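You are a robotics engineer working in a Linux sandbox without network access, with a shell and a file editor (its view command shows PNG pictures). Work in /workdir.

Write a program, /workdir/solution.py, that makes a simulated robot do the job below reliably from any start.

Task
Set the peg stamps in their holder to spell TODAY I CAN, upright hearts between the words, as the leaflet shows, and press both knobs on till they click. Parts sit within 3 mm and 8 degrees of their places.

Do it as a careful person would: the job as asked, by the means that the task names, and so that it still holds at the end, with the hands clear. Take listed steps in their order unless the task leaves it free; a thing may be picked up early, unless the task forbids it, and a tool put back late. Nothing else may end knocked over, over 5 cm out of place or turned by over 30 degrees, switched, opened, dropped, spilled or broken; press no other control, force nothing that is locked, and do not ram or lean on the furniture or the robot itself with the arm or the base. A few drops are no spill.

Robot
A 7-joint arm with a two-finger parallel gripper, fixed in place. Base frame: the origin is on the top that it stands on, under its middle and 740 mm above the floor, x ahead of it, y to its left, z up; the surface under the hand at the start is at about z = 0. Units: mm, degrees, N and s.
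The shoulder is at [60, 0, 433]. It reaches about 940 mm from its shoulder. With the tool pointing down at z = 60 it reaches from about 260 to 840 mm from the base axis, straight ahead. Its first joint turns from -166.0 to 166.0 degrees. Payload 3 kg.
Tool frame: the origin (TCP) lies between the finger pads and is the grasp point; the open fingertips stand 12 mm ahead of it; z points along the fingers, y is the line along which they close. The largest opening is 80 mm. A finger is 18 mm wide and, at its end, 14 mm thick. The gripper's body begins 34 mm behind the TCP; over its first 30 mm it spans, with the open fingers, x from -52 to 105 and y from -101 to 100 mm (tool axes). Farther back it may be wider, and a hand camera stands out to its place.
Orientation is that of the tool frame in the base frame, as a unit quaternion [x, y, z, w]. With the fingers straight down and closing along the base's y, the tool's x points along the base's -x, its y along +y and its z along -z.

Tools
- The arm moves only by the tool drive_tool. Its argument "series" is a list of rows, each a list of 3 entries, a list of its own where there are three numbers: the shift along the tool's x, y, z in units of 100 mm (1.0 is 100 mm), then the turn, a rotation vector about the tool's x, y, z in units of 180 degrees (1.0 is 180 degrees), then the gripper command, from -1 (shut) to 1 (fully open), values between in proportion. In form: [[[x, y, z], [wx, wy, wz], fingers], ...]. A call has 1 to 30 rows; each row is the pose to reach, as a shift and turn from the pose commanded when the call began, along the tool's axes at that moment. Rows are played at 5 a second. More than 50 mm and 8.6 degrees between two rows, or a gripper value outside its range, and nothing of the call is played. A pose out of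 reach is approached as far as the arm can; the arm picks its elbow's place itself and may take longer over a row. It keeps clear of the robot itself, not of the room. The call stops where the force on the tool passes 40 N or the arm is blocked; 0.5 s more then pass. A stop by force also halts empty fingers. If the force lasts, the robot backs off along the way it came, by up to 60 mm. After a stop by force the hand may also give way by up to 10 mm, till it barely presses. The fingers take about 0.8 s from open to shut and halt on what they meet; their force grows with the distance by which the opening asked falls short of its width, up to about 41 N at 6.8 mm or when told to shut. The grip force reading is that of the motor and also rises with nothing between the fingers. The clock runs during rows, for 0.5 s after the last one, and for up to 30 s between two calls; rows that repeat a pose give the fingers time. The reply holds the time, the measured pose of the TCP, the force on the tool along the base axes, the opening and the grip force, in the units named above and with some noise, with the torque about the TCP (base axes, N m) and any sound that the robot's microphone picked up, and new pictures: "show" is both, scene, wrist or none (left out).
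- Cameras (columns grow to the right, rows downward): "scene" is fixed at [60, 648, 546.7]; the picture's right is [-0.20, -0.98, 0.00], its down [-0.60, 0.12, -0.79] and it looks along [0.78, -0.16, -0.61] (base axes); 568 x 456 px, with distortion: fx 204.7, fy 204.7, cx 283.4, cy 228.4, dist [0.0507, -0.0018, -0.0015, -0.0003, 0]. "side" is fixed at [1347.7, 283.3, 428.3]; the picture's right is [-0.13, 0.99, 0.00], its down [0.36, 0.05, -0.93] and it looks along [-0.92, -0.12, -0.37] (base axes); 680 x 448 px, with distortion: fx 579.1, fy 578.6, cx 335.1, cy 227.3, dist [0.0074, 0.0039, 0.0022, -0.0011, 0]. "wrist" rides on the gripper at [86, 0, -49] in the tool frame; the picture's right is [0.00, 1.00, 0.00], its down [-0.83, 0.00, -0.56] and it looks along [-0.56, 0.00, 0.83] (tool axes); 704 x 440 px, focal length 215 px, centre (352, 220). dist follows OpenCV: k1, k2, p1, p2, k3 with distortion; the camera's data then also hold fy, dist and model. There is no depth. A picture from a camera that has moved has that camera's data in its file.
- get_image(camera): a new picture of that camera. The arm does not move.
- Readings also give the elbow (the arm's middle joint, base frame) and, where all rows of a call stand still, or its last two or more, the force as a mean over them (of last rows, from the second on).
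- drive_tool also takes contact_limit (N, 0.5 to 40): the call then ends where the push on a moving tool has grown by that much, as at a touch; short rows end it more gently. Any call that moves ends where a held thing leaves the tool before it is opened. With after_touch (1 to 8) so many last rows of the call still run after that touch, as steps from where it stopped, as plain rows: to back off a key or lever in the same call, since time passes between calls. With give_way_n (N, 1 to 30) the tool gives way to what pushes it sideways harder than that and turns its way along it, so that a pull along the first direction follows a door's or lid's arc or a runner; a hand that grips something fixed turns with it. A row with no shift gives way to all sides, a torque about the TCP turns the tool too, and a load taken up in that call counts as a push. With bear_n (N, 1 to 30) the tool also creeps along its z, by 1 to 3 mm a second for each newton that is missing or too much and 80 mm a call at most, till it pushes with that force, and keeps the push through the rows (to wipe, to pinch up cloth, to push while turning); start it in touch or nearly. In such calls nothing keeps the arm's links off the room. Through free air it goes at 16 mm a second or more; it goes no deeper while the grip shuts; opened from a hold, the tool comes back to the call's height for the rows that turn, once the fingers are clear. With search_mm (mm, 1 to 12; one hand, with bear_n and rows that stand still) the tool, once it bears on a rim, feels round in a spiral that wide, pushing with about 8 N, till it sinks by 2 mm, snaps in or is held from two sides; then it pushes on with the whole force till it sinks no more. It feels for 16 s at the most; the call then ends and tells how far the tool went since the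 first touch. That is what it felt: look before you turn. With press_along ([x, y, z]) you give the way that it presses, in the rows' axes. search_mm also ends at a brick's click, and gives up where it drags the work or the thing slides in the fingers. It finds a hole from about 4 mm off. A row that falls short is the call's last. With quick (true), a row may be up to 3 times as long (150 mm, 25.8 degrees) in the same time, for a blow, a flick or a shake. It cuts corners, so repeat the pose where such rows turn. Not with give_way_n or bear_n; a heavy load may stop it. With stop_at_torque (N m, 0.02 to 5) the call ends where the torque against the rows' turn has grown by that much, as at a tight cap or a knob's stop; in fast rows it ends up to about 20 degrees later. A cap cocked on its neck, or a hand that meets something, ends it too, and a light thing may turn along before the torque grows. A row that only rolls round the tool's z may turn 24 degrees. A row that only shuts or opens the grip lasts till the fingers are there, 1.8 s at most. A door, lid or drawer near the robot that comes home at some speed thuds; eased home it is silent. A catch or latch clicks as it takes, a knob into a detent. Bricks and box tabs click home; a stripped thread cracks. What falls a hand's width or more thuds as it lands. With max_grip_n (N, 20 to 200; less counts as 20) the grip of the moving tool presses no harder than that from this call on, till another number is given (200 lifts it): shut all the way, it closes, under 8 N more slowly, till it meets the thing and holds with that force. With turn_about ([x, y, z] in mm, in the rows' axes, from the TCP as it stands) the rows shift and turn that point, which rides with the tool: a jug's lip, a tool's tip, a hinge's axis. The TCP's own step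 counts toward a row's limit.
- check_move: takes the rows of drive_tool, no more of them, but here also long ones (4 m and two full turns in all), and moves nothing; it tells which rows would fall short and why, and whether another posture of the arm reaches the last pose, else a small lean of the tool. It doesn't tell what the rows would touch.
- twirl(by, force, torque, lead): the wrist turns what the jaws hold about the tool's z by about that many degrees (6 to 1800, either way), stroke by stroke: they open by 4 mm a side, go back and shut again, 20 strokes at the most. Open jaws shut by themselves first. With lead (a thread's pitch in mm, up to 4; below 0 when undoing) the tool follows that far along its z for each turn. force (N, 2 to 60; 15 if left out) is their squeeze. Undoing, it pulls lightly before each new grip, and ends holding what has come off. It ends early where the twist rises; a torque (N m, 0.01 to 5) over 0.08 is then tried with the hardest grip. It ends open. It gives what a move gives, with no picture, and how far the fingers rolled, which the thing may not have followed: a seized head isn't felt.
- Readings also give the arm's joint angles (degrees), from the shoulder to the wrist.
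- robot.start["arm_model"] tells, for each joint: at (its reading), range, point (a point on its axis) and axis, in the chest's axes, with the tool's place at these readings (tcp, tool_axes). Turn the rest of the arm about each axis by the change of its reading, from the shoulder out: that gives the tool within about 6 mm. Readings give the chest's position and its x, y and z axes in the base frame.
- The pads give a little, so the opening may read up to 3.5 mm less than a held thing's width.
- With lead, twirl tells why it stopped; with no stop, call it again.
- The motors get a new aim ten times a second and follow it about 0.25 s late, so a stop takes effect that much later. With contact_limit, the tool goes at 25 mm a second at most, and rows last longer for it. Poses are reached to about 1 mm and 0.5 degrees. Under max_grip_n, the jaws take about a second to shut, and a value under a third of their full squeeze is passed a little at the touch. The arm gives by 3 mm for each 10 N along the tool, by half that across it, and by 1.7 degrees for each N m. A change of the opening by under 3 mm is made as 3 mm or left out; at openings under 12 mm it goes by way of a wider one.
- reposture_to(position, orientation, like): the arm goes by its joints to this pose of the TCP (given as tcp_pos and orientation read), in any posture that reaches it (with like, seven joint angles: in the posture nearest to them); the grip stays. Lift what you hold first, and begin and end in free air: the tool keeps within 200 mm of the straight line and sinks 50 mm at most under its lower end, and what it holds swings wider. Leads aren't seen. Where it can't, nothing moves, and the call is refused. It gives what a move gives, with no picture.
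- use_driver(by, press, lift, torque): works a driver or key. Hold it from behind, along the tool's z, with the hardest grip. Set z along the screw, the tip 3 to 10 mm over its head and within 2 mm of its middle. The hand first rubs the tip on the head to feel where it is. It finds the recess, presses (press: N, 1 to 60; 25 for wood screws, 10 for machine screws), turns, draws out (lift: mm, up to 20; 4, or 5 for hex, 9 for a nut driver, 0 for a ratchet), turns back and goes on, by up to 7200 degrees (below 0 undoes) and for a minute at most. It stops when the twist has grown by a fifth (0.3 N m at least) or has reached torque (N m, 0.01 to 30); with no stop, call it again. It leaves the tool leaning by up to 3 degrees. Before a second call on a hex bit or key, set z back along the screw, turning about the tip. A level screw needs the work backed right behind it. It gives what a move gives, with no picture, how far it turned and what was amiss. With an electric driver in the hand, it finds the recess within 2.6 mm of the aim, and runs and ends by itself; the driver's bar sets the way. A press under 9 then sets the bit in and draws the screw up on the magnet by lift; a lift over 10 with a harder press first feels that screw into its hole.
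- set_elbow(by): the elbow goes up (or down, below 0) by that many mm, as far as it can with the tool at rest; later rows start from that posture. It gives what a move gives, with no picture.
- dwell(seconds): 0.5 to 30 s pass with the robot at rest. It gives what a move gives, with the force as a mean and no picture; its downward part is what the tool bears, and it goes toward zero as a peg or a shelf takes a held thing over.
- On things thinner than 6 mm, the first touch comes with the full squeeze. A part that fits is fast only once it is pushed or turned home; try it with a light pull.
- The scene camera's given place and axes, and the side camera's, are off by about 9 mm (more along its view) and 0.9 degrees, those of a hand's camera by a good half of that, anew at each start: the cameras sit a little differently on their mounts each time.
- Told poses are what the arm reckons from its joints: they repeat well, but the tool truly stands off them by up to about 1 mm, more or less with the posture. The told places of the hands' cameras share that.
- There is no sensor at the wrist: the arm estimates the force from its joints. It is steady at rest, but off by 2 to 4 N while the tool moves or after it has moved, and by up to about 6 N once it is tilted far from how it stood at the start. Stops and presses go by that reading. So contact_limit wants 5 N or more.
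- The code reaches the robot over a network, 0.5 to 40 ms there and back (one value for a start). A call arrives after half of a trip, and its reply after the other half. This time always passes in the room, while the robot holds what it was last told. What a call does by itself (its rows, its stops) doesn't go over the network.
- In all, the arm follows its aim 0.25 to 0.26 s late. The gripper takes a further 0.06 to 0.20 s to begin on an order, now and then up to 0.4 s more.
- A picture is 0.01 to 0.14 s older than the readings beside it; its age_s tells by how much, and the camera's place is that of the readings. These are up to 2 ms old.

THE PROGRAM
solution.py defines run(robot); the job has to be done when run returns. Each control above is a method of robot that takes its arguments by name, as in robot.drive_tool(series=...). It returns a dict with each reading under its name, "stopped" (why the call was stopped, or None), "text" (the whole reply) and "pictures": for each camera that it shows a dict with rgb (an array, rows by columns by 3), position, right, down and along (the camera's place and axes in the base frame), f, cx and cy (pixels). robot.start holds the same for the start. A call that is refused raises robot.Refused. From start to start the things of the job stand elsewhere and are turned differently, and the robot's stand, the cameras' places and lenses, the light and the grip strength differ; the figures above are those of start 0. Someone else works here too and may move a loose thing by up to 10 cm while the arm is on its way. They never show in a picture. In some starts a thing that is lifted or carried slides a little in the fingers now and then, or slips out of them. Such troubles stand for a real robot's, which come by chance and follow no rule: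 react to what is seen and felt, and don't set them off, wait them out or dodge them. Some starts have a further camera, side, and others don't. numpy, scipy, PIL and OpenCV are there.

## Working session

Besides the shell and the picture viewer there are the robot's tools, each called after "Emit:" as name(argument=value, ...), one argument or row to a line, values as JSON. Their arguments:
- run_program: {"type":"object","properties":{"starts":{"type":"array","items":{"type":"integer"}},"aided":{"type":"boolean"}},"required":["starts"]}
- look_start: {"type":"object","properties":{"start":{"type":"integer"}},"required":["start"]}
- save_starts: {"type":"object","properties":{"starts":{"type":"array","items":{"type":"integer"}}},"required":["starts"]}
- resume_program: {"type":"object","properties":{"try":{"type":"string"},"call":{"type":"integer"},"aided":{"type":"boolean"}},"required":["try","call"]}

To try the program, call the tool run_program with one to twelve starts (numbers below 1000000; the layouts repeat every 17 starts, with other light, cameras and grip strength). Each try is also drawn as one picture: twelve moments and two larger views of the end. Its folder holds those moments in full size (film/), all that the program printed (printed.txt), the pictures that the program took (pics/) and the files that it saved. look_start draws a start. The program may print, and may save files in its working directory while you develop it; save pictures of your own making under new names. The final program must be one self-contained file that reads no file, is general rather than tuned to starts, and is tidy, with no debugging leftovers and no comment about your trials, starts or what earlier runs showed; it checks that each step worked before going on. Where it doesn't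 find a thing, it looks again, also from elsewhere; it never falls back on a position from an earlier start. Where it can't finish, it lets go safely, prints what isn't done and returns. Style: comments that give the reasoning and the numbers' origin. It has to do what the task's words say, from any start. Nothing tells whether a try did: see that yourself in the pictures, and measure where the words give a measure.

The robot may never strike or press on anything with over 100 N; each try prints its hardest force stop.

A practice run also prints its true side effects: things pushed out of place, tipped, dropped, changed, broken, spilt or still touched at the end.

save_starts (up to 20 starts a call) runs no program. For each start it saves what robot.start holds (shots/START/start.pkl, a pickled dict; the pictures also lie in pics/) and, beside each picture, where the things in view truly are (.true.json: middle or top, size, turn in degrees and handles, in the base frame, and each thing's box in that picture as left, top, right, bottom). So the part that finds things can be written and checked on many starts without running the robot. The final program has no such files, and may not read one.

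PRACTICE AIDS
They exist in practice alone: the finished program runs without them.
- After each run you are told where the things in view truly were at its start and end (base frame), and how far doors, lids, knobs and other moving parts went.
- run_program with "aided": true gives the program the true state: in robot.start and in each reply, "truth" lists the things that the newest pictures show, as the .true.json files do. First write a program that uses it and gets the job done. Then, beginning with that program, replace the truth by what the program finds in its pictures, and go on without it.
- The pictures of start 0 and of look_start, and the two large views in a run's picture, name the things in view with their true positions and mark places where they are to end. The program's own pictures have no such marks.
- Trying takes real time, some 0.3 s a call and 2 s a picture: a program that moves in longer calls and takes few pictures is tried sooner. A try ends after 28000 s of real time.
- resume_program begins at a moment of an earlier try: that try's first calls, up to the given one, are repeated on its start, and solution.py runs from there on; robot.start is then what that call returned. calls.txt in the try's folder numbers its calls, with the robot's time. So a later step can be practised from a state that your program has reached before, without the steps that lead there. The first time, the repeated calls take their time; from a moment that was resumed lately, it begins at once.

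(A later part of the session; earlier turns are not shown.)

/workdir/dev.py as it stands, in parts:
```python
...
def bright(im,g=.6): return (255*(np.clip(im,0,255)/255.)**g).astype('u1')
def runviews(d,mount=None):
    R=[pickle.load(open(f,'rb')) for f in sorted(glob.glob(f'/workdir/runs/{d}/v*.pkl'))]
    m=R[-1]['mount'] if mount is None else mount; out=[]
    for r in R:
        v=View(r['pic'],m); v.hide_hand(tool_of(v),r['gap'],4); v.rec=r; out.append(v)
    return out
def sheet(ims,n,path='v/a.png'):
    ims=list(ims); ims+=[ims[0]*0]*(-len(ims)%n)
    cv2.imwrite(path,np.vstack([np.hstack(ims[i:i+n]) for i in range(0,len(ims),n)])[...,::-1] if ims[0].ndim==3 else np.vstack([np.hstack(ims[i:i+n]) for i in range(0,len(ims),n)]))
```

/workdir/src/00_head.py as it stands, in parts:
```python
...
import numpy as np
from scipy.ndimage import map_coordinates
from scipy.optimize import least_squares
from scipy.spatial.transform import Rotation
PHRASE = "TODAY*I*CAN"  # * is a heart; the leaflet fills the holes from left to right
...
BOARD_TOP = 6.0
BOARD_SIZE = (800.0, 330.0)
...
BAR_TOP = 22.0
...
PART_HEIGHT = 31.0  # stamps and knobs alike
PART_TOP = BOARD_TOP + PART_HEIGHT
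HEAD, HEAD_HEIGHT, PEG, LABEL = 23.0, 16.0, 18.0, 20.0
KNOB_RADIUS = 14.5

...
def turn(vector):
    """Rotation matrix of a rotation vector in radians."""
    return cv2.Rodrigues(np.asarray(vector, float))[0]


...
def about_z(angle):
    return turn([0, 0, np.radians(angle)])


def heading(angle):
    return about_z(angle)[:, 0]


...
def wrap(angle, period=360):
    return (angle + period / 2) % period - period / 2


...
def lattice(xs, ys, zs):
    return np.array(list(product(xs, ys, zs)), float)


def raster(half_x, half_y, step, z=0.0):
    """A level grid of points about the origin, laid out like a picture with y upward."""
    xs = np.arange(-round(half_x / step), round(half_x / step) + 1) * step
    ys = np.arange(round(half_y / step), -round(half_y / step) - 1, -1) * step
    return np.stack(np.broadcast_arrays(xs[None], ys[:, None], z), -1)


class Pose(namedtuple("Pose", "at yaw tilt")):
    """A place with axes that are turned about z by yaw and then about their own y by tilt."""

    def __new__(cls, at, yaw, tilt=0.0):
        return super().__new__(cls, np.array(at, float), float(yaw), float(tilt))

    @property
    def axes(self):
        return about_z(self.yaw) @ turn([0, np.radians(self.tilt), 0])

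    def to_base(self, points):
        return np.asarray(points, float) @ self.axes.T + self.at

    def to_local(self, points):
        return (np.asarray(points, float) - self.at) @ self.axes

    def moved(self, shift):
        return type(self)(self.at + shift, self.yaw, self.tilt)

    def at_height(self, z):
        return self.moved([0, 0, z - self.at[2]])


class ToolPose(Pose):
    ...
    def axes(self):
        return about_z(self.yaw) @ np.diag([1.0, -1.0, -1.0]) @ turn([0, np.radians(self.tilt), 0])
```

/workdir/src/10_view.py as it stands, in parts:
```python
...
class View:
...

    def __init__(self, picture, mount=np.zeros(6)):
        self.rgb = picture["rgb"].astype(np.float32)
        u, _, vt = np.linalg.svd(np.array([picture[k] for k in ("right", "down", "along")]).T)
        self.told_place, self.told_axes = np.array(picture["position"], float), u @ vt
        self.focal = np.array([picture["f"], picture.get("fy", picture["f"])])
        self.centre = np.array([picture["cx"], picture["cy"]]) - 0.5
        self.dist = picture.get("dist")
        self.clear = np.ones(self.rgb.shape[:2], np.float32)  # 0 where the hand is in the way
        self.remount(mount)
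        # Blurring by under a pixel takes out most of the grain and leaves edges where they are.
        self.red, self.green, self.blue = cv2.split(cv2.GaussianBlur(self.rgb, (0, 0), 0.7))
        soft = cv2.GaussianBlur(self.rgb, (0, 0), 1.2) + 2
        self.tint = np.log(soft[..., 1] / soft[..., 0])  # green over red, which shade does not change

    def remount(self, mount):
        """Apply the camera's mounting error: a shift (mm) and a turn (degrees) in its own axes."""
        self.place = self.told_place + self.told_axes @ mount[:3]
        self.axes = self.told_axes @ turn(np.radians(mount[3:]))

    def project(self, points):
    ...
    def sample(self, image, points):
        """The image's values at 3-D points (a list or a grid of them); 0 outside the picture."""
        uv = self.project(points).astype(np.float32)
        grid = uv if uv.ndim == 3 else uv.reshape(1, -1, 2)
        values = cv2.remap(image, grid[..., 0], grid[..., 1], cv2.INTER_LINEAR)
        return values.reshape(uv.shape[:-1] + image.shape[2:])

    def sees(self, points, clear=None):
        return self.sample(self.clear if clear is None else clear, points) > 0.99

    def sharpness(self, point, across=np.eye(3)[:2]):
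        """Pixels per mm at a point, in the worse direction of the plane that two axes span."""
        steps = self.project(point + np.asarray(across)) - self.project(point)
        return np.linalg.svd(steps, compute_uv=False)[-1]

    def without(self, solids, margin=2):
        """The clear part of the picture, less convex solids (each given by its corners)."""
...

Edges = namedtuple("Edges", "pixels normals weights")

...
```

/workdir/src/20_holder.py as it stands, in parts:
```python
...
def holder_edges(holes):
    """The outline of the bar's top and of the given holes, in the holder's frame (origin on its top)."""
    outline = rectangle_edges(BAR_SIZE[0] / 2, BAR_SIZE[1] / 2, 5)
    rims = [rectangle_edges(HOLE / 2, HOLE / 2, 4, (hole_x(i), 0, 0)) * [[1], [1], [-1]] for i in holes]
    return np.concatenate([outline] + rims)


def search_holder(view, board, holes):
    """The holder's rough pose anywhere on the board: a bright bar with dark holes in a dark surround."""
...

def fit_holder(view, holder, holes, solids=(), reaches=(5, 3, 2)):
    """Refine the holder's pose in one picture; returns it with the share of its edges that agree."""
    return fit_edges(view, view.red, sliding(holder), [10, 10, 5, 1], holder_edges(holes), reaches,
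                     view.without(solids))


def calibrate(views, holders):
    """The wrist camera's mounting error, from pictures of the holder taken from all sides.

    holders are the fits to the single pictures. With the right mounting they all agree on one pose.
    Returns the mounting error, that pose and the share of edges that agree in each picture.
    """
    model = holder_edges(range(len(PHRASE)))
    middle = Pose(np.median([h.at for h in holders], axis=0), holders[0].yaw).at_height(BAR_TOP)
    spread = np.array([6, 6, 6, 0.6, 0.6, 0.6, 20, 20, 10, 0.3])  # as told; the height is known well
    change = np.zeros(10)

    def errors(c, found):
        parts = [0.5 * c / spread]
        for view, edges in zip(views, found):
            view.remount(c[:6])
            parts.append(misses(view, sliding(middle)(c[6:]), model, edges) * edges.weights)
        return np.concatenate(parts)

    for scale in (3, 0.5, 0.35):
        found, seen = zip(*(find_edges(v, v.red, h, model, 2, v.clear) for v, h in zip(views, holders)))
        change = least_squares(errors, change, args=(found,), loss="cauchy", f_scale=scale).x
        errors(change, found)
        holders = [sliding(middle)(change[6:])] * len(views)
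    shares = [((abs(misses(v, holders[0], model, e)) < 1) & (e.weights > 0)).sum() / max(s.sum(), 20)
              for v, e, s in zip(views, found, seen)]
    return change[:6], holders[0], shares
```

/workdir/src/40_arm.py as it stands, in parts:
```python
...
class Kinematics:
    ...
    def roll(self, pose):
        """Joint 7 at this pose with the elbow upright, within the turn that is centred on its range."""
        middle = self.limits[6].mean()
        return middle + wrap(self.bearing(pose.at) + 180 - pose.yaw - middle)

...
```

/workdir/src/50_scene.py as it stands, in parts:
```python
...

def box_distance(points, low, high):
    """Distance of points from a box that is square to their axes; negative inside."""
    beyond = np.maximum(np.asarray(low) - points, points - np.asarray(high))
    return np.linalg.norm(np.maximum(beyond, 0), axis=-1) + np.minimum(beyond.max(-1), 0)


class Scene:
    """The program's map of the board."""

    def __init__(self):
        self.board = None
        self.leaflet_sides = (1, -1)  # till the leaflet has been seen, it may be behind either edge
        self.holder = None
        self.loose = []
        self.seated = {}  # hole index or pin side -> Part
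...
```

View /workdir/v/a.png

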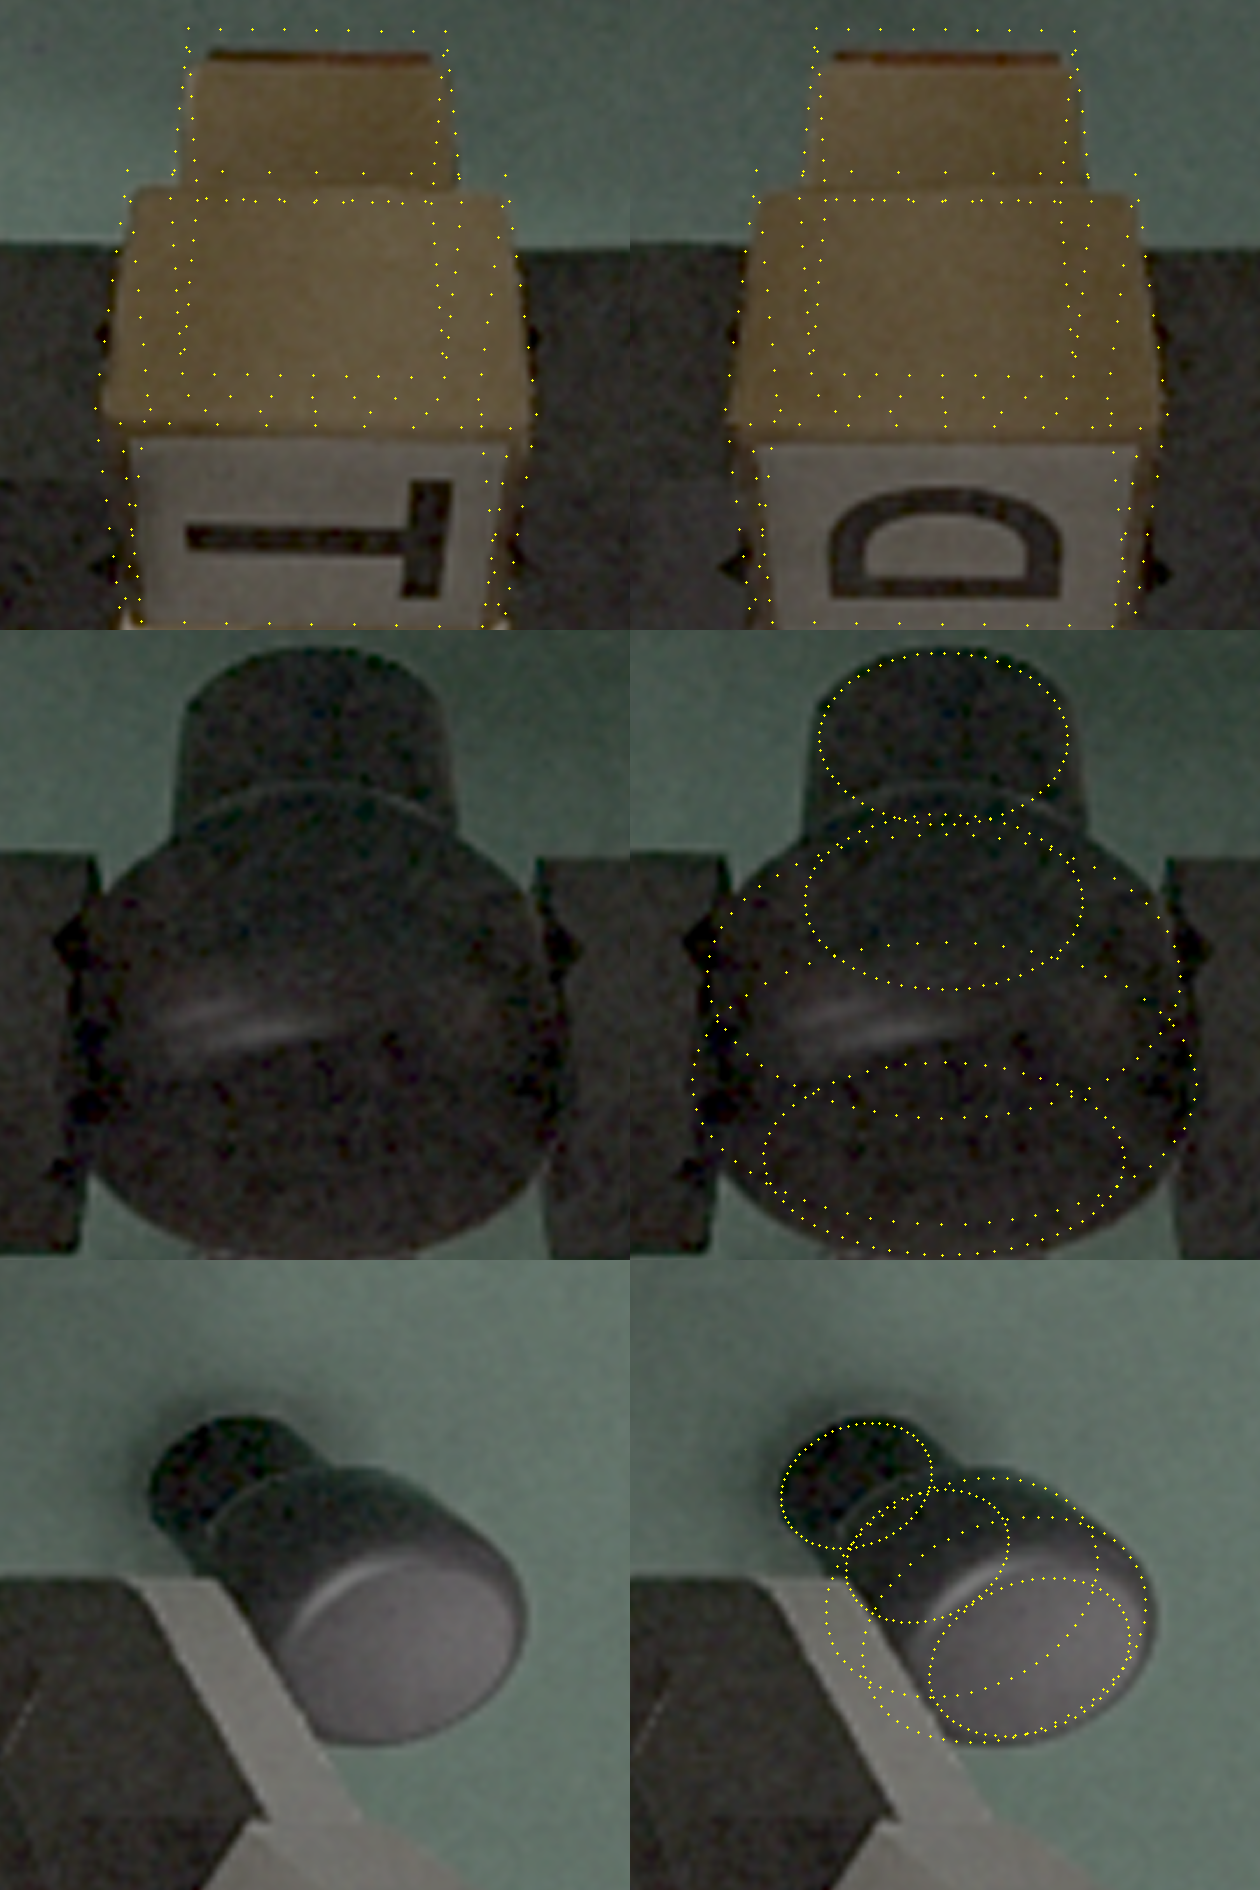

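```bash
cd /workdir && cat > t6.py <<'E'
from dev import *
V=runviews('007_start5')[:15]+runviews('007_start5')[15:35]
T={}
for v in V[:13]:
    for t in v.rec['truth'] or []:
        if 'stamp' in t['name'] and t['size'][0]==23: T[(t['name'],tuple(t['centre']))]=t
rows=[]
for k,t in T.items():
    P=Pose(t['centre'][:2]+[37],t['yaw']); row=[]
    best=max(V[:13],key=lambda v:v.sharpness(P.at)*v.sees(P.to_base(raster(12,12,6))).all())
    row.append(best.sample(best.rgb,P.to_base(raster(14,14,.25))))
    for side in (-90,0,90,180):
        n=about_z(side)[:,0]; rt=np.cross([0,0,1],n)
        g=raster(14,14,.25); pts=P.to_base(n*11.5+g[...,:1]*rt+(g[...,1:2]-8)*np.array([0,0,1]))
        def q(v):
            if (v.place-pts[56,56])@(P.axes@n)<=0 or not v.sees(pts).all(): return 0
            return v.sharpness(pts[56,56],[P.axes@rt,[0,0,1]])
        b=max(V[:13] if t['name'][7] in 'tdc' else V,key=q)
        row.append(b.sample(b.rgb,pts)*(q(b)>0))
    rows+= [bright(r,.55) for r in row]; print(k,t['yaw'])
sheet(rows,10)
E
python3 t6.py
```

```text
('letter t stamp', (267.0, 245.0, 22.0)) 101.0
('letter o stamp', (759.0, 190.0, 22.0)) -175.0
('letter d stamp', (677.0, 329.0, 22.0)) -89.0
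('letter a stamp', (187.0, 323.0, 22.0)) 175.0
('letter y stamp', (757.0, 330.0, 22.0)) -179.0
('heart stamp', (828.0, 261.0, 22.0)) 1.0
('letter i stamp', (188.0, 253.0, 22.0)) -174.0
('heart stamp', (357.0, 327.0, 22.0)) -95.0
('letter c stamp', (775.0, 256.0, 22.0)) 172.0
('letter a stamp', (829.0, 191.0, 22.0)) -176.0
('letter n stamp', (259.0, 184.0, 22.0)) 177.0
('letter b stamp', (827.0, 331.0, 22.0)) -179.0
('letter e stamp', (257.0, 324.0, 22.0)) -172.0
('letter r stamp', (189.0, 183.0, 22.0)) -179.0
```

View /workdir/v/a.png

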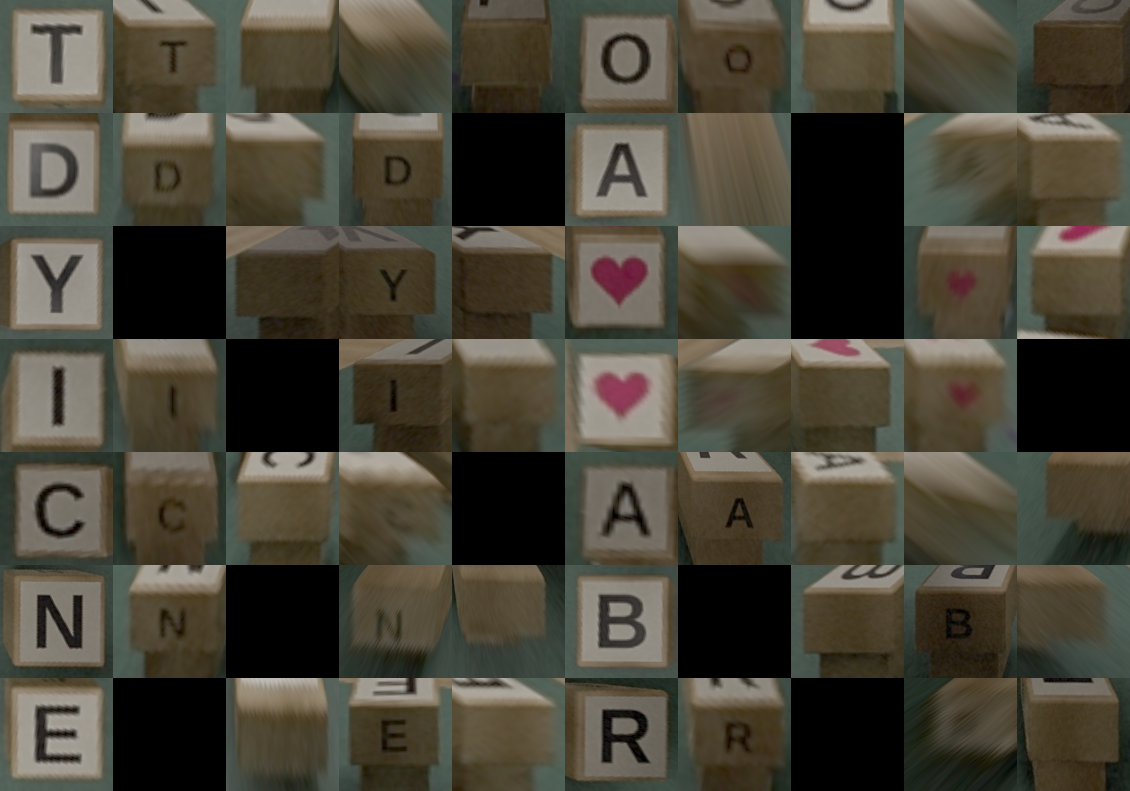

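```bash
cd /workdir && cat > src/30_parts.py <<'E'
# ---------------------------------------------------------------- reading the labels

def arc(x, y, radius_x, radius_y, start, end):
    angles = np.radians(np.linspace(start, end, 24))
    return list(zip(x + radius_x * np.cos(angles), y + radius_y * np.sin(angles)))


# The middle lines of the bold letters on the labels, in mm. B, E and R are spare stamps.
STROKES = {
    "T": [[(-4.8, 5.7), (4.8, 5.7)], [(0, 5.7), (0, -7)]],
    "O": [arc(0, 0, 5.45, 5.9, 0, 360)],
    "D": [[(-4.5, -5.7), (-4.5, 5.7)] + arc(-0.3, 0, 5.2, 5.7, 90, -90) + [(-4.5, -5.7)]],
    "A": [[(-5.3, -7), (-0.4, 6.6), (0.4, 6.6), (5.3, -7)], [(-3, -2.3), (3, -2.3)]],
    "Y": [[(-4.9, 7), (0, -0.6), (4.9, 7)], [(0, -0.6), (0, -7)]],
    "I": [[(0, 7), (0, -7)]],
    "C": [arc(0.2, 0, 5.3, 5.9, 32, 328)],
    "N": [[(-4.6, -7), (-4.6, 6.6), (-3.9, 6.4), (3.9, -6.4), (4.6, -6.6), (4.6, 7)]],
    "B": [[(-4.5, 0.2)] + arc(1, 3, 3.2, 2.8, -90, 90) + [(-4.5, 5.8), (-4.5, -5.8)] + arc(1.3, -2.8, 3.5, 3, -90, 90)],
    "E": [[(4.4, 5.7), (-4, 5.7), (-4, -5.7), (4.7, -5.7)], [(-4, 0.1), (3.9, 0.1)]],
    "R": [[(-4.6, -7), (-4.6, 5.7)] + arc(1, 2.6, 3.5, 3.1, 90, -90) + [(-4.6, -0.5)], [(1.2, -0.8), (5, -7)]],
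    "*": [arc(3.5, 2.9, 2.4, 2.4, -45, 180) + arc(-3.5, 2.9, 2.4, 2.4, 0, 225) + [(0, -4.6), (5.2, 1.2)]],
}
GLYPHS = list(STROKES)
GLYPH_GRID = raster(9, 9, 0.5)


def flatten(patch):
    """A patch without its mean and slope (shade, glare), as a unit vector: products are correlations."""
    plane = GLYPH_GRID.reshape(-1, 3) + [0, 0, 1]
    rest = patch.ravel() - plane @ (plane.T @ patch.ravel() / (plane ** 2).sum(0))
    return rest / (np.linalg.norm(rest) + 1e-6)


def draw_glyph(glyph):
    """The glyph as it looks on GLYPH_GRID, turned by 0 to 3 quarter turns."""
    paper = np.full((181, 181), 255, np.uint8)  # 0.1 mm a pixel
    lines = [np.round(np.array(line) * [10, -10] + 90).astype(np.int32) for line in STROKES[glyph]]
    cv2.polylines(paper, lines, False, 0, 24)  # strokes are 2.4 mm wide
    if glyph == "*":
        cv2.fillPoly(paper, lines, 0)
    paper[:20] = paper[-20:] = 255  # and end square, 7 mm from the middle
    patch = cv2.GaussianBlur(paper.astype(np.float32), (0, 0), 6)[::5, ::5]
    return [flatten(np.rot90(patch, quarter)) for quarter in range(4)]


TEMPLATES = np.array([draw_glyph(glyph) for glyph in GLYPHS])
E
cat > t6.py <<'E'
from dev import *
T=pickle.load(open('tops.pkl','rb')); print(list(T))
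ims=[]
for k,im in T.items():
    g='*' if k.lower().startswith('h') or k=='*' else k.upper()[0]
    p=cv2.GaussianBlur(im[...,1].astype('f4'),(0,0),1)[40:185:4,40:185:4]
    sc=TEMPLATES@flatten(p); o=np.argsort(-sc.ravel())[:4]
    print(k,[(GLYPHS[i//4],int(i%4),round(float(sc.ravel()[i]),3)) for i in o])
    a=np.clip(im/im.max()*255,0,255).astype('u1').copy()
    for l in STROKES[g]: cv2.polylines(a,[np.round(np.array(l)*[8,-8]+112).astype('i4')],False,(255,255,0),1)
    ims.append(a)
sheet(ims,6)
E
python3 t6.py
```

```text
['T', 'O', 'D', 'A', '*', 'I', 'C', 'N', 'E', 'B', 'Y', 'R']
T [('T', 0, 0.934), ('I', 2, 0.808), ('I', 0, 0.808), ('T', 2, 0.654)]
O [('O', 0, 0.894), ('O', 2, 0.893), ('O', 1, 0.861), ('O', 3, 0.86)]
D [('D', 0, 0.975), ('O', 2, 0.849), ('O', 0, 0.844), ('C', 2, 0.838)]
A [('A', 0, 0.963), ('*', 2, 0.689), ('*', 1, 0.591), ('Y', 2, 0.587)]
* [('*', 0, 0.991), ('*', 3, 0.743), ('*', 1, 0.741), ('A', 2, 0.731)]
I [('I', 2, 0.989), ('I', 0, 0.989), ('T', 0, 0.798), ('T', 2, 0.789)]
C [('C', 0, 0.962), ('O', 0, 0.86), ('O', 2, 0.859), ('D', 2, 0.845)]
N [('N', 2, 0.954), ('N', 0, 0.954), ('R', 0, 0.691), ('R', 2, 0.664)]
E [('E', 0, 0.934), ('B', 0, 0.793), ('B', 2, 0.79), ('R', 0, 0.685)]
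B [('B', 0, 0.953), ('B', 2, 0.833), ('D', 0, 0.806), ('E', 0, 0.783)]
Y [('Y', 0, 0.963), ('A', 2, 0.669), ('T', 0, 0.602), ('*', 0, 0.586)]
R [('R', 0, 0.981), ('B', 0, 0.769), ('B', 2, 0.736), ('N', 0, 0.689)]
```

View /workdir/v/a.png

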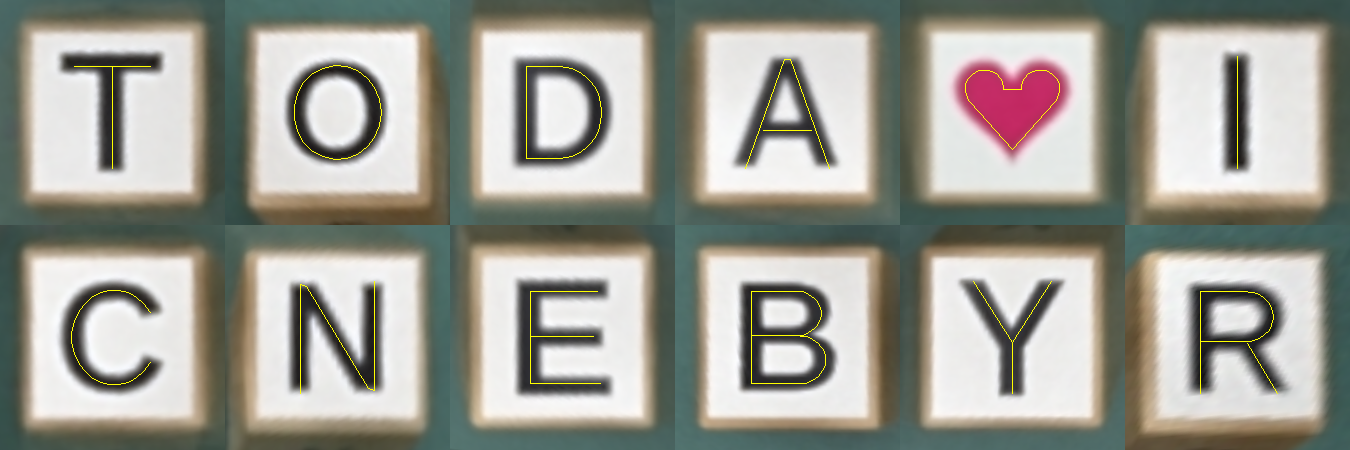

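```bash
cd /workdir && python3 - <<'E'
import re
s=open('src/10_view.py').read()
s=s.replace('''    def __init__(self, picture, mount=np.zeros(6)):
        self.rgb = picture["rgb"].astype(np.float32)
''','''    def __init__(self, picture, mount=np.zeros(6), gains=np.ones(3)):
        self.rgb = (picture["rgb"] * gains).astype(np.float32)
''')
i=s.index('Edges = namedtuple')
s=s[:i]+'''# ---------------------------------------------------------------- fitting shapes to edges

# A model is an array of (point, tangent, outward direction) in a thing's own frame. A clue says
# where to look for it: in which view, in which image of it, and in which clear part of that.
Clue = namedtuple("Clue", "view image model clear")
Edges = namedtuple("Edges", "pixels normals weights seen")


def rectangle_edges(half_x, half_y, spacing, centre=(0, 0, 0)):
    """The model of a level rectangle, without its corners."""
    rows = []
    for out, along, reach, half in (((0, 1, 0), (1, 0, 0), half_y, half_x), ((1, 0, 0), (0, 1, 0), half_x, half_y)):
        for side, t in product((1, -1), np.linspace(2 - half, half - 2, int(2 * half / spacing) + 1)):
            outward = side * np.array(out)
            rows.append([centre + reach * outward + t * np.array(along), along, outward])
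    return np.array(rows, float)


def outline(view, pose, solids, spacing=2.0):
    """The model of the silhouette that convex solids (given by their corners) have in a view."""
    pixels = [view.project(pose.to_base(solid)).astype(np.float32) for solid in solids]
    hulls = [cv2.convexHull(uv, returnPoints=False).ravel() for uv in pixels]
    eye, rows = pose.to_local(view.place), []
    for solid, hull in zip(solids, hulls):
        ring = solid[np.r_[hull, hull[0]]]
        ends = np.r_[0, np.cumsum(np.linalg.norm(np.diff(ring, axis=0), axis=1))]
        for length in np.arange(spacing / 2, ends[-1], spacing):
            k = np.searchsorted(ends, length) - 1
            tangent = (ring[k + 1] - ring[k]) / (ends[k + 1] - ends[k])
            point = ring[k] + (length - ends[k]) * tangent
            outward = np.cross(tangent, eye - point)
            outward *= np.sign(outward @ (point - solid.mean(0))) / np.linalg.norm(outward)
            spot = view.project(pose.to_base(point)).tolist()
            if all(cv2.pointPolygonTest(uv[h], spot, True) < -1.5 for uv, h in zip(pixels, hulls) if h is not hull):
                rows.append([point, tangent, outward])
    return np.array(rows).reshape(-1, 3, 3)


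def find_edges(clue, pose, reach):
    """Near each model point, the place where the image falls most steeply in its outward direction."""
    view, image, model, clear = clue
    points = pose.to_base(model[:, 0])
    pixels = view.project(points)
    tangents = view.project(pose.to_base(model[:, 0] + model[:, 1])) - pixels
    normals = tangents[:, ::-1] * [-1, 1] / (np.linalg.norm(tangents, axis=1)[:, None] + 1e-9)
    outward = view.project(pose.to_base(model[:, 0] + model[:, 2])) - pixels
    normals *= np.sign((outward * normals).sum(1))[:, None]
    step = 0.5
    offsets = np.arange(-reach - 0.5, reach + 0.51, step)
    lines = (pixels[:, None] + offsets[None, :, None] * normals[:, None]).astype(np.float32)
    profile = cv2.remap(image, lines[..., 0], lines[..., 1], cv2.INTER_LANCZOS4, borderMode=cv2.BORDER_REPLICATE)
    fall = (profile[:, :-2] - profile[:, 2:]) / (2 * step)
    peak = fall.argmax(1)
    inner = np.clip(peak, 1, fall.shape[1] - 2)
    before, top, after = (fall[np.arange(len(peak)), inner + k] for k in (-1, 0, 1))
    found = offsets[inner + 1] + step / 2 * (before - after) / np.minimum(before - 2 * top + after, -1e-6)
    # Most of a picture is plain, so its median slope is grain; an edge is clearly steeper than that.
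    least = 3 * np.median(abs(image[::8, 1::8] - image[::8, :-1:8])) + 0.1
    seen = view.sees(points, clear)
    good = seen & (peak == inner) & (top > least)
    weights = np.where(good, np.sqrt(np.clip(top / (3 * least), 0, 1)), 0)
    return Edges(pixels + np.where(good, found, 0)[:, None] * normals, normals, weights, seen)


def misses(clue, pose, edges):
    """How many pixels the model lies off the edges found."""
    return ((clue.view.project(pose.to_base(clue.model[:, 0])) - edges.pixels) * edges.normals).sum(1)


def agreement(clues, pose, found):
    """The share of the visible model points that lie on an edge; low if few are visible."""
    hits = sum(((abs(misses(c, pose, e)) < 1) & (e.weights > 0)).sum() for c, e in zip(clues, found))
    return hits / max(sum(e.seen.sum() for e in found), 20)


def fit_edges(clues, pose_of, spread, reaches):
    """Fit the pose pose_of(change) to the clues, looking ever closer (in pixels) to the model's edges.

    spread is the doubt in each number of the change. Returns the pose and its agreement.
    """
    change, spread = np.zeros(len(spread)), np.asarray(spread, float)

    def errors(c, found):
        pose = pose_of(c)
        return np.concatenate([misses(clue, pose, e) * e.weights for clue, e in zip(clues, found)] + [0.5 * c / spread])

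    for reach in reaches:
        found = [find_edges(clue, pose_of(change), reach) for clue in clues]
        change = least_squares(errors, change, args=(found,), loss="cauchy", f_scale=max(0.35, reach / 5),
                               xtol=1e-3, ftol=1e-3).x
    return pose_of(change), agreement(clues, pose_of(change), found)


def sliding(pose):
    """The poses near this one of a thing that can shift and turn on the board."""
    return lambda c: Pose(pose.at + [c[0], c[1], 0], pose.yaw + c[2], pose.tilt)


'''
s=s.replace('''        self.tint = np.log''','''        self.unlike_board = 0.85 * self.red - self.green  # high on wood, paper and knobs, lit or not
        self.tint = np.log''')
open('src/10_view.py','w').write(s)

s=open('src/20_holder.py').read()
s=s.replace('''    return fit_edges(view, view.red, sliding(holder), [10, 10, 5, 1], holder_edges(holes), reaches,
                     view.without(solids))''','''    clue = Clue(view, view.red, holder_edges(holes), view.without(solids))
    return fit_edges([clue], sliding(holder), [10, 10, 5], reaches)''')
i=s.index('    model = holder_edges(range(len(PHRASE)))')
s=s[:i]+'''    clues = [Clue(view, view.red, holder_edges(range(len(PHRASE))), view.clear) for view in views]
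    holder_of = sliding(Pose(np.median([h.at for h in holders], axis=0), holders[0].yaw).at_height(BAR_TOP))
    spread = np.array([6, 6, 6, 0.6, 0.6, 0.6, 20, 20, 10])  # the mounting's as told
    change = np.zeros(9)

    def errors(c, found):
        for view in views:
            view.remount(c[:6])
        return np.concatenate([misses(clue, holder_of(c[6:]), e) * e.weights for clue, e in zip(clues, found)]
                              + [0.5 * c / spread])

    for scale in (3, 0.5, 0.35):
        found = [find_edges(clue, holder, 2) for clue, holder in zip(clues, holders)]
        change = least_squares(errors, change, args=(found,), loss="cauchy", f_scale=scale).x
        errors(change, found)
        holders = [holder_of(change[6:])] * len(views)
    return change[:6], holders[0], [agreement([clue], holders[0], [e]) for clue, e in zip(clues, found)]


'''
s=s.replace('''def fit_holder(view, holder, holes, solids=(), reaches=(5, 3, 2)):
    """Refine the holder's pose in one picture; returns it with the share of its edges that agree."""
    clue = Clue(view, view.red, holder_edges(holes), view.without(solids))
    return fit_edges([clue], sliding(holder), [10, 10, 5], reaches)''','''def fit_holder(view, holder, holes, solids=(), lift=0.01):
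    """Refine the holder's pose in one picture, its height being in doubt by lift; also gives the agreement."""
    clue = Clue(view, view.red, holder_edges(holes), view.without(solids))
    return fit_edges([clue], lambda c: sliding(holder)(c).moved([0, 0, c[3]]), [10, 10, 5, lift], (6, 3, 2))''')
open('src/20_holder.py','w').write(s)
s=open('src/00_head.py').read()
s=s.replace('from scipy.ndimage import map_coordinates\n','')
s=s.replace('HEAD, HEAD_HEIGHT, PEG, LABEL = 23.0, 16.0, 18.0, 20.0\nKNOB_RADIUS = 14.5','HEAD, HEAD_HEIGHT, PEG, LABEL = 23.0, 16.0, 17.6, 20.4\nKNOB, STEM = 29.0, 19.0')
open('src/00_head.py','w').write(s)
E
cat >> src/30_parts.py <<'E'


def read_label(view, pose):
    """How well the label at this pose matches each glyph at each quarter turn."""
    return TEMPLATES @ flatten(view.sample(view.green, pose.to_base(GLYPH_GRID)))


# ---------------------------------------------------------------- stamps and knobs

def block(width, top, bottom):
    return lattice([-width / 2, width / 2], [-width / 2, width / 2], [top, bottom])


def turned(*profile):
    """Points on a solid of revolution, given by its radii at some heights."""
    return np.array([radius * heading(angle) + [0, 0, z] for radius, z in profile for angle in range(0, 360, 15)])


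# Each kind of part as two convex solids. The origin is the middle of its top; a letter reads along x.
SOLIDS = {
    "stamp": [block(HEAD, 0, -HEAD_HEIGHT), np.r_[block(PEG, -HEAD_HEIGHT, -29), block(16, -29, -PART_HEIGHT)]],
    "knob": [turned((11, 0), (13.5, -2), (KNOB / 2, -6), (14, -11), (12, -16)),
             turned((STEM / 2, -16), (STEM / 2, -PART_HEIGHT))],
}
LABEL_EDGES = rectangle_edges(LABEL / 2, LABEL / 2, 2.5)


class Part:
    """A stamp or a knob, with what the pictures so far say about it."""

    def __init__(self, kind, pose, sharpness, matches=None):
        self.kind, self.pose, self.sharpness = kind, pose, sharpness
        self.votes = np.zeros(TEMPLATES.shape[:2])  # by glyph, and by quarter turns from pose.yaw
        if matches is not None:
            # A label that is blurred or washed out by glare matches nothing well, and counts for little.
            self.votes = matches * (min(sharpness, 2) / (1.05 - matches.max())) ** 2

    @property
    def name(self):
        return GLYPHS[self.votes.max(1).argmax()] if self.votes.any() else self.kind

    @property
    def letter_yaw(self):
        return self.pose.yaw + 90 * self.votes[self.votes.max(1).argmax()].argmax()

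    @property
    def middle(self):
        return self.pose.to_base([0, 0, -PART_HEIGHT / 2])

    def solids(self):
        return [self.pose.to_base(solid) for solid in SOLIDS[self.kind]]

    def distance(self, points):
        """Distance of points from the prism or cylinder that encloses the part."""
        local = self.pose.to_local(points)
        if self.kind == "knob":
            local[:, 0], local[:, 1] = np.hypot(local[:, 0], local[:, 1]), 0
        half = (KNOB if self.kind == "knob" else HEAD) / 2
        return box_distance(local, (-half, -half, -PART_HEIGHT), (half, half, 0))

    def learn(self, seen, trust):
        """Add a new sighting of the same part; its pose is taken over if trusted."""
        quarters = int(round((seen.pose.yaw - self.pose.yaw) / 90))
        self.votes = self.votes + np.roll(seen.votes, quarters, axis=1)
        if trust:
            self.pose = Pose(seen.pose.at, seen.pose.yaw - 90 * quarters, seen.pose.tilt)
            self.sharpness = seen.sharpness


def peaks(score, least, spacing):
    """Row and column of the local maxima above a level, the highest first."""
    rows, columns = np.nonzero((score > least) & (score == cv2.dilate(score, np.ones((spacing, spacing), np.uint8))))
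    return sorted(zip(rows, columns), key=lambda spot: -score[spot])[:25]


def plan_view(view, board, step, z):
    """The board and a margin round it, at height z: the grid and where the picture shows it well."""
    grid = board.to_base(raster(BOARD_SIZE[0] / 2 + 40, BOARD_SIZE[1] / 2 + 30, step, z - BOARD_TOP))
    # Beyond 300 mm a label is under 15 pixels wide, and at more than 65 degrees it is seen too flat.
    rays = grid - view.place
    length = np.linalg.norm(rays, axis=-1)
    return grid, view.sees(grid) & (length < 300) & (-rays[..., 2] > 0.42 * length)


def fit_label(view, pose, clear=None, reaches=(3, 2, 1.5)):
    """The stamp whose label lies near this pose, or None."""
    clue = Clue(view, view.blue, LABEL_EDGES, view.clear if clear is None else clear)
    pose, share = fit_edges([clue], sliding(pose), [3, 3, 10], reaches)
    matches = read_label(view, pose)
    if share < 0.7 or matches.max() < 0.65 or not view.sees(pose.to_base(raster(11, 11, 11)), clear).all():
        return None
    return Part("stamp", pose, view.sharpness(pose.at), matches)


def find_stamps(view, board):
    """Upright stamps: a label is bluer than the wood or board next to it on all four sides."""
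    grid, shown = plan_view(view, board, 1.0, PART_TOP)
    level = np.log(view.sample(view.blue, grid) + 5)
    best, yaws = np.zeros(level.shape, np.float32), np.zeros(level.shape)
    for yaw in range(0, 90, 10):
        sides = []
        for side in range(4):
            across, along, _ = np.moveaxis(raster(16, 16, 1.0) @ about_z(yaw + 90 * side), -1, 0)
            inner, outer = (np.clip(1.3 - abs(across - r), 0, 1) * (abs(along) < 9) for r in (8.7, 11.8))
            sides.append(cv2.filter2D(level, -1, inner / inner.sum() - outer / outer.sum()))
        score = np.min(sides, axis=0) * shown
        yaws[score > best], best = yaw, np.maximum(score, best)
    found = [fit_label(view, Pose(grid[spot], board.yaw + yaws[spot])) for spot in peaks(best, 0.1, 21)]
    return [part for part in found if part]


def fit_outline(views, kind, pose, pose_of=sliding, spread=(4, 4, 10), clears=None):
    """Fit a part's silhouette against the board in one or more views; also gives the agreement."""
    for reaches in ((6, 4), (2, 2)):
        clues = [Clue(view, view.unlike_board, outline(view, pose, SOLIDS[kind]), clear)
                 for view, clear in zip(views, clears or [view.clear for view in views])]
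        pose, share = fit_edges(clues, pose_of(pose), spread, reaches)
    return pose, share


def find_knobs(view, board, solids=()):
    """Upright knobs: grey discs on the green, at the height of their widest part."""
    step = 2.0
    grid, shown = plan_view(view, board, step, PART_TOP - 8)
    clear = view.without(solids)
    tint = view.sample(view.tint, grid)
    grey = (abs(tint) < 0.14) & view.sees(grid, clear)
    radius = np.linalg.norm(raster(26, 26, step), axis=-1)
    disc, ring = radius < 12, abs(radius - 22) < 4
    score = cv2.filter2D(grey.astype(np.float32), -1, disc / disc.sum() - ring / ring.sum())
    found = []
    for spot in peaks(cv2.GaussianBlur(score, (0, 0), 1) * shown, 0.4, 15):
        pose, share = fit_outline([view], "knob", Pose(grid[spot], 0).at_height(PART_TOP), clears=[clear])
        if share > 0.6:
            found.append(Part("knob", pose, view.sharpness(pose.at)))
    return found


E
python3 - <<'E'
s=open('/workdir/src/50_scene.py').read()
i=s.index('def box_distance'); j=s.index('class Scene')
bd=s[i:j]; s=s[:i]+s[j:]
open('/workdir/src/50_scene.py','w').write(s)
h=open('/workdir/src/00_head.py').read()
h=h.replace('class Pose(namedtuple',bd+'class Pose(namedtuple')
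open('/workdir/src/00_head.py','w').write(h)
E
cat > t7.py <<'E'
from dev import *
import time
for d in ('006_start3','006_start5','006_start9','006_start16','007_start5'):
    R=[pickle.load(open(f,'rb')) for f in sorted(glob.glob(f'runs/{d}/v*.pkl'))]
    V=runviews(d,np.zeros(6)); board=Pose(*R[-1]['board']); H=Pose(*R[-1]['holder'])
    col=np.concatenate([v.sample(v.rgb,board.to_base(raster(350,140,10)))[v.sees(board.to_base(raster(350,140,10)))] for v in V[:2]])
    med=np.median(col,0); 
    close=V[2:6]
    fits=[fit_holder(v,Pose(r.at,H.yaw+wrap(r.yaw-H.yaw,180)),range(11),lift=5) for v in close for r in [search_holder(v,board,range(11))]]
    m,h,sh=calibrate(close,[f[0] for f in fits])
    met=np.median(np.concatenate([v.sample(v.rgb,p)[v.sees(p)] for v in close for p in [h.to_base(lattice(np.arange(-170,170,5),[-17,17],[0]))]]),0)
    print(d,'board',med,(med/med[1]).round(2),'metal',(met/met[1]).round(2),'mount',m.round(2),R[-1]['mount'].round(2),h.at.round(1),np.round(sh,2),np.round([f[1] for f in fits],2))
    np.save(f'runs/{d}/mount.npy',m)
E
python3 t7.py
```

```text
006_start3 board [69.23828 88.96387 80.05908] [0.78 1.   0.9 ] metal [1.01 1.   1.01] mount [-1.48 -1.23 -2.66  0.82  0.35 -0.17] [-1.48 -1.51 -2.32  0.79  0.35 -0.17] [426.6 334.3  22. ] [1. 1. 1. 1.] [1.   0.93 0.99 0.92]
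006_start5 board [31.327148 41.421875 34.441406] [0.76 1.   0.83] metal [1.04 1.   0.95] mount [-0.54  3.14  1.33 -0.34 -0.44 -0.55] [-0.5   2.67  1.99 -0.35 -0.46 -0.53] [507.8 202.4  22. ] [1.   0.99 1.   0.97] [0.92 0.98 0.99 1.  ]
006_start9 board [54.79883 73.0293  65.1875 ] [0.75 1.   0.89] metal [1.01 1.   1.01] mount [-2.03 -6.39  2.78 -0.07 -0.65  0.09] [-1.91 -6.7   3.13 -0.1  -0.7   0.15] [ 494.5 -230.3   22. ] [1.   0.98 1.   1.  ] [0.94 1.   0.91 1.  ]
006_start16 board [57.84082 83.54492 79.66406] [0.69 1.   0.95] metal [0.95 1.   1.06] mount [-7.59  8.6   3.22  0.17 -0.25  0.71] [-7.61  8.32  3.51  0.14 -0.24  0.7 ] [ 449.4 -310.7   22. ] [1.   0.94 1.   1.  ] [0.98 0.99 1.   1.  ]
007_start5 board [31.05664 41.09619 34.3584 ] [0.76 1.   0.84] metal [1.05 1.   0.96] mount [-0.75  3.12  1.34 -0.33 -0.38 -0.57] [-0.7   2.8   1.8  -0.33 -0.4  -0.55] [507.8 202.4  22. ] [1.   1.   1.   0.96] [0.9  0.98 0.99 0.96]
```

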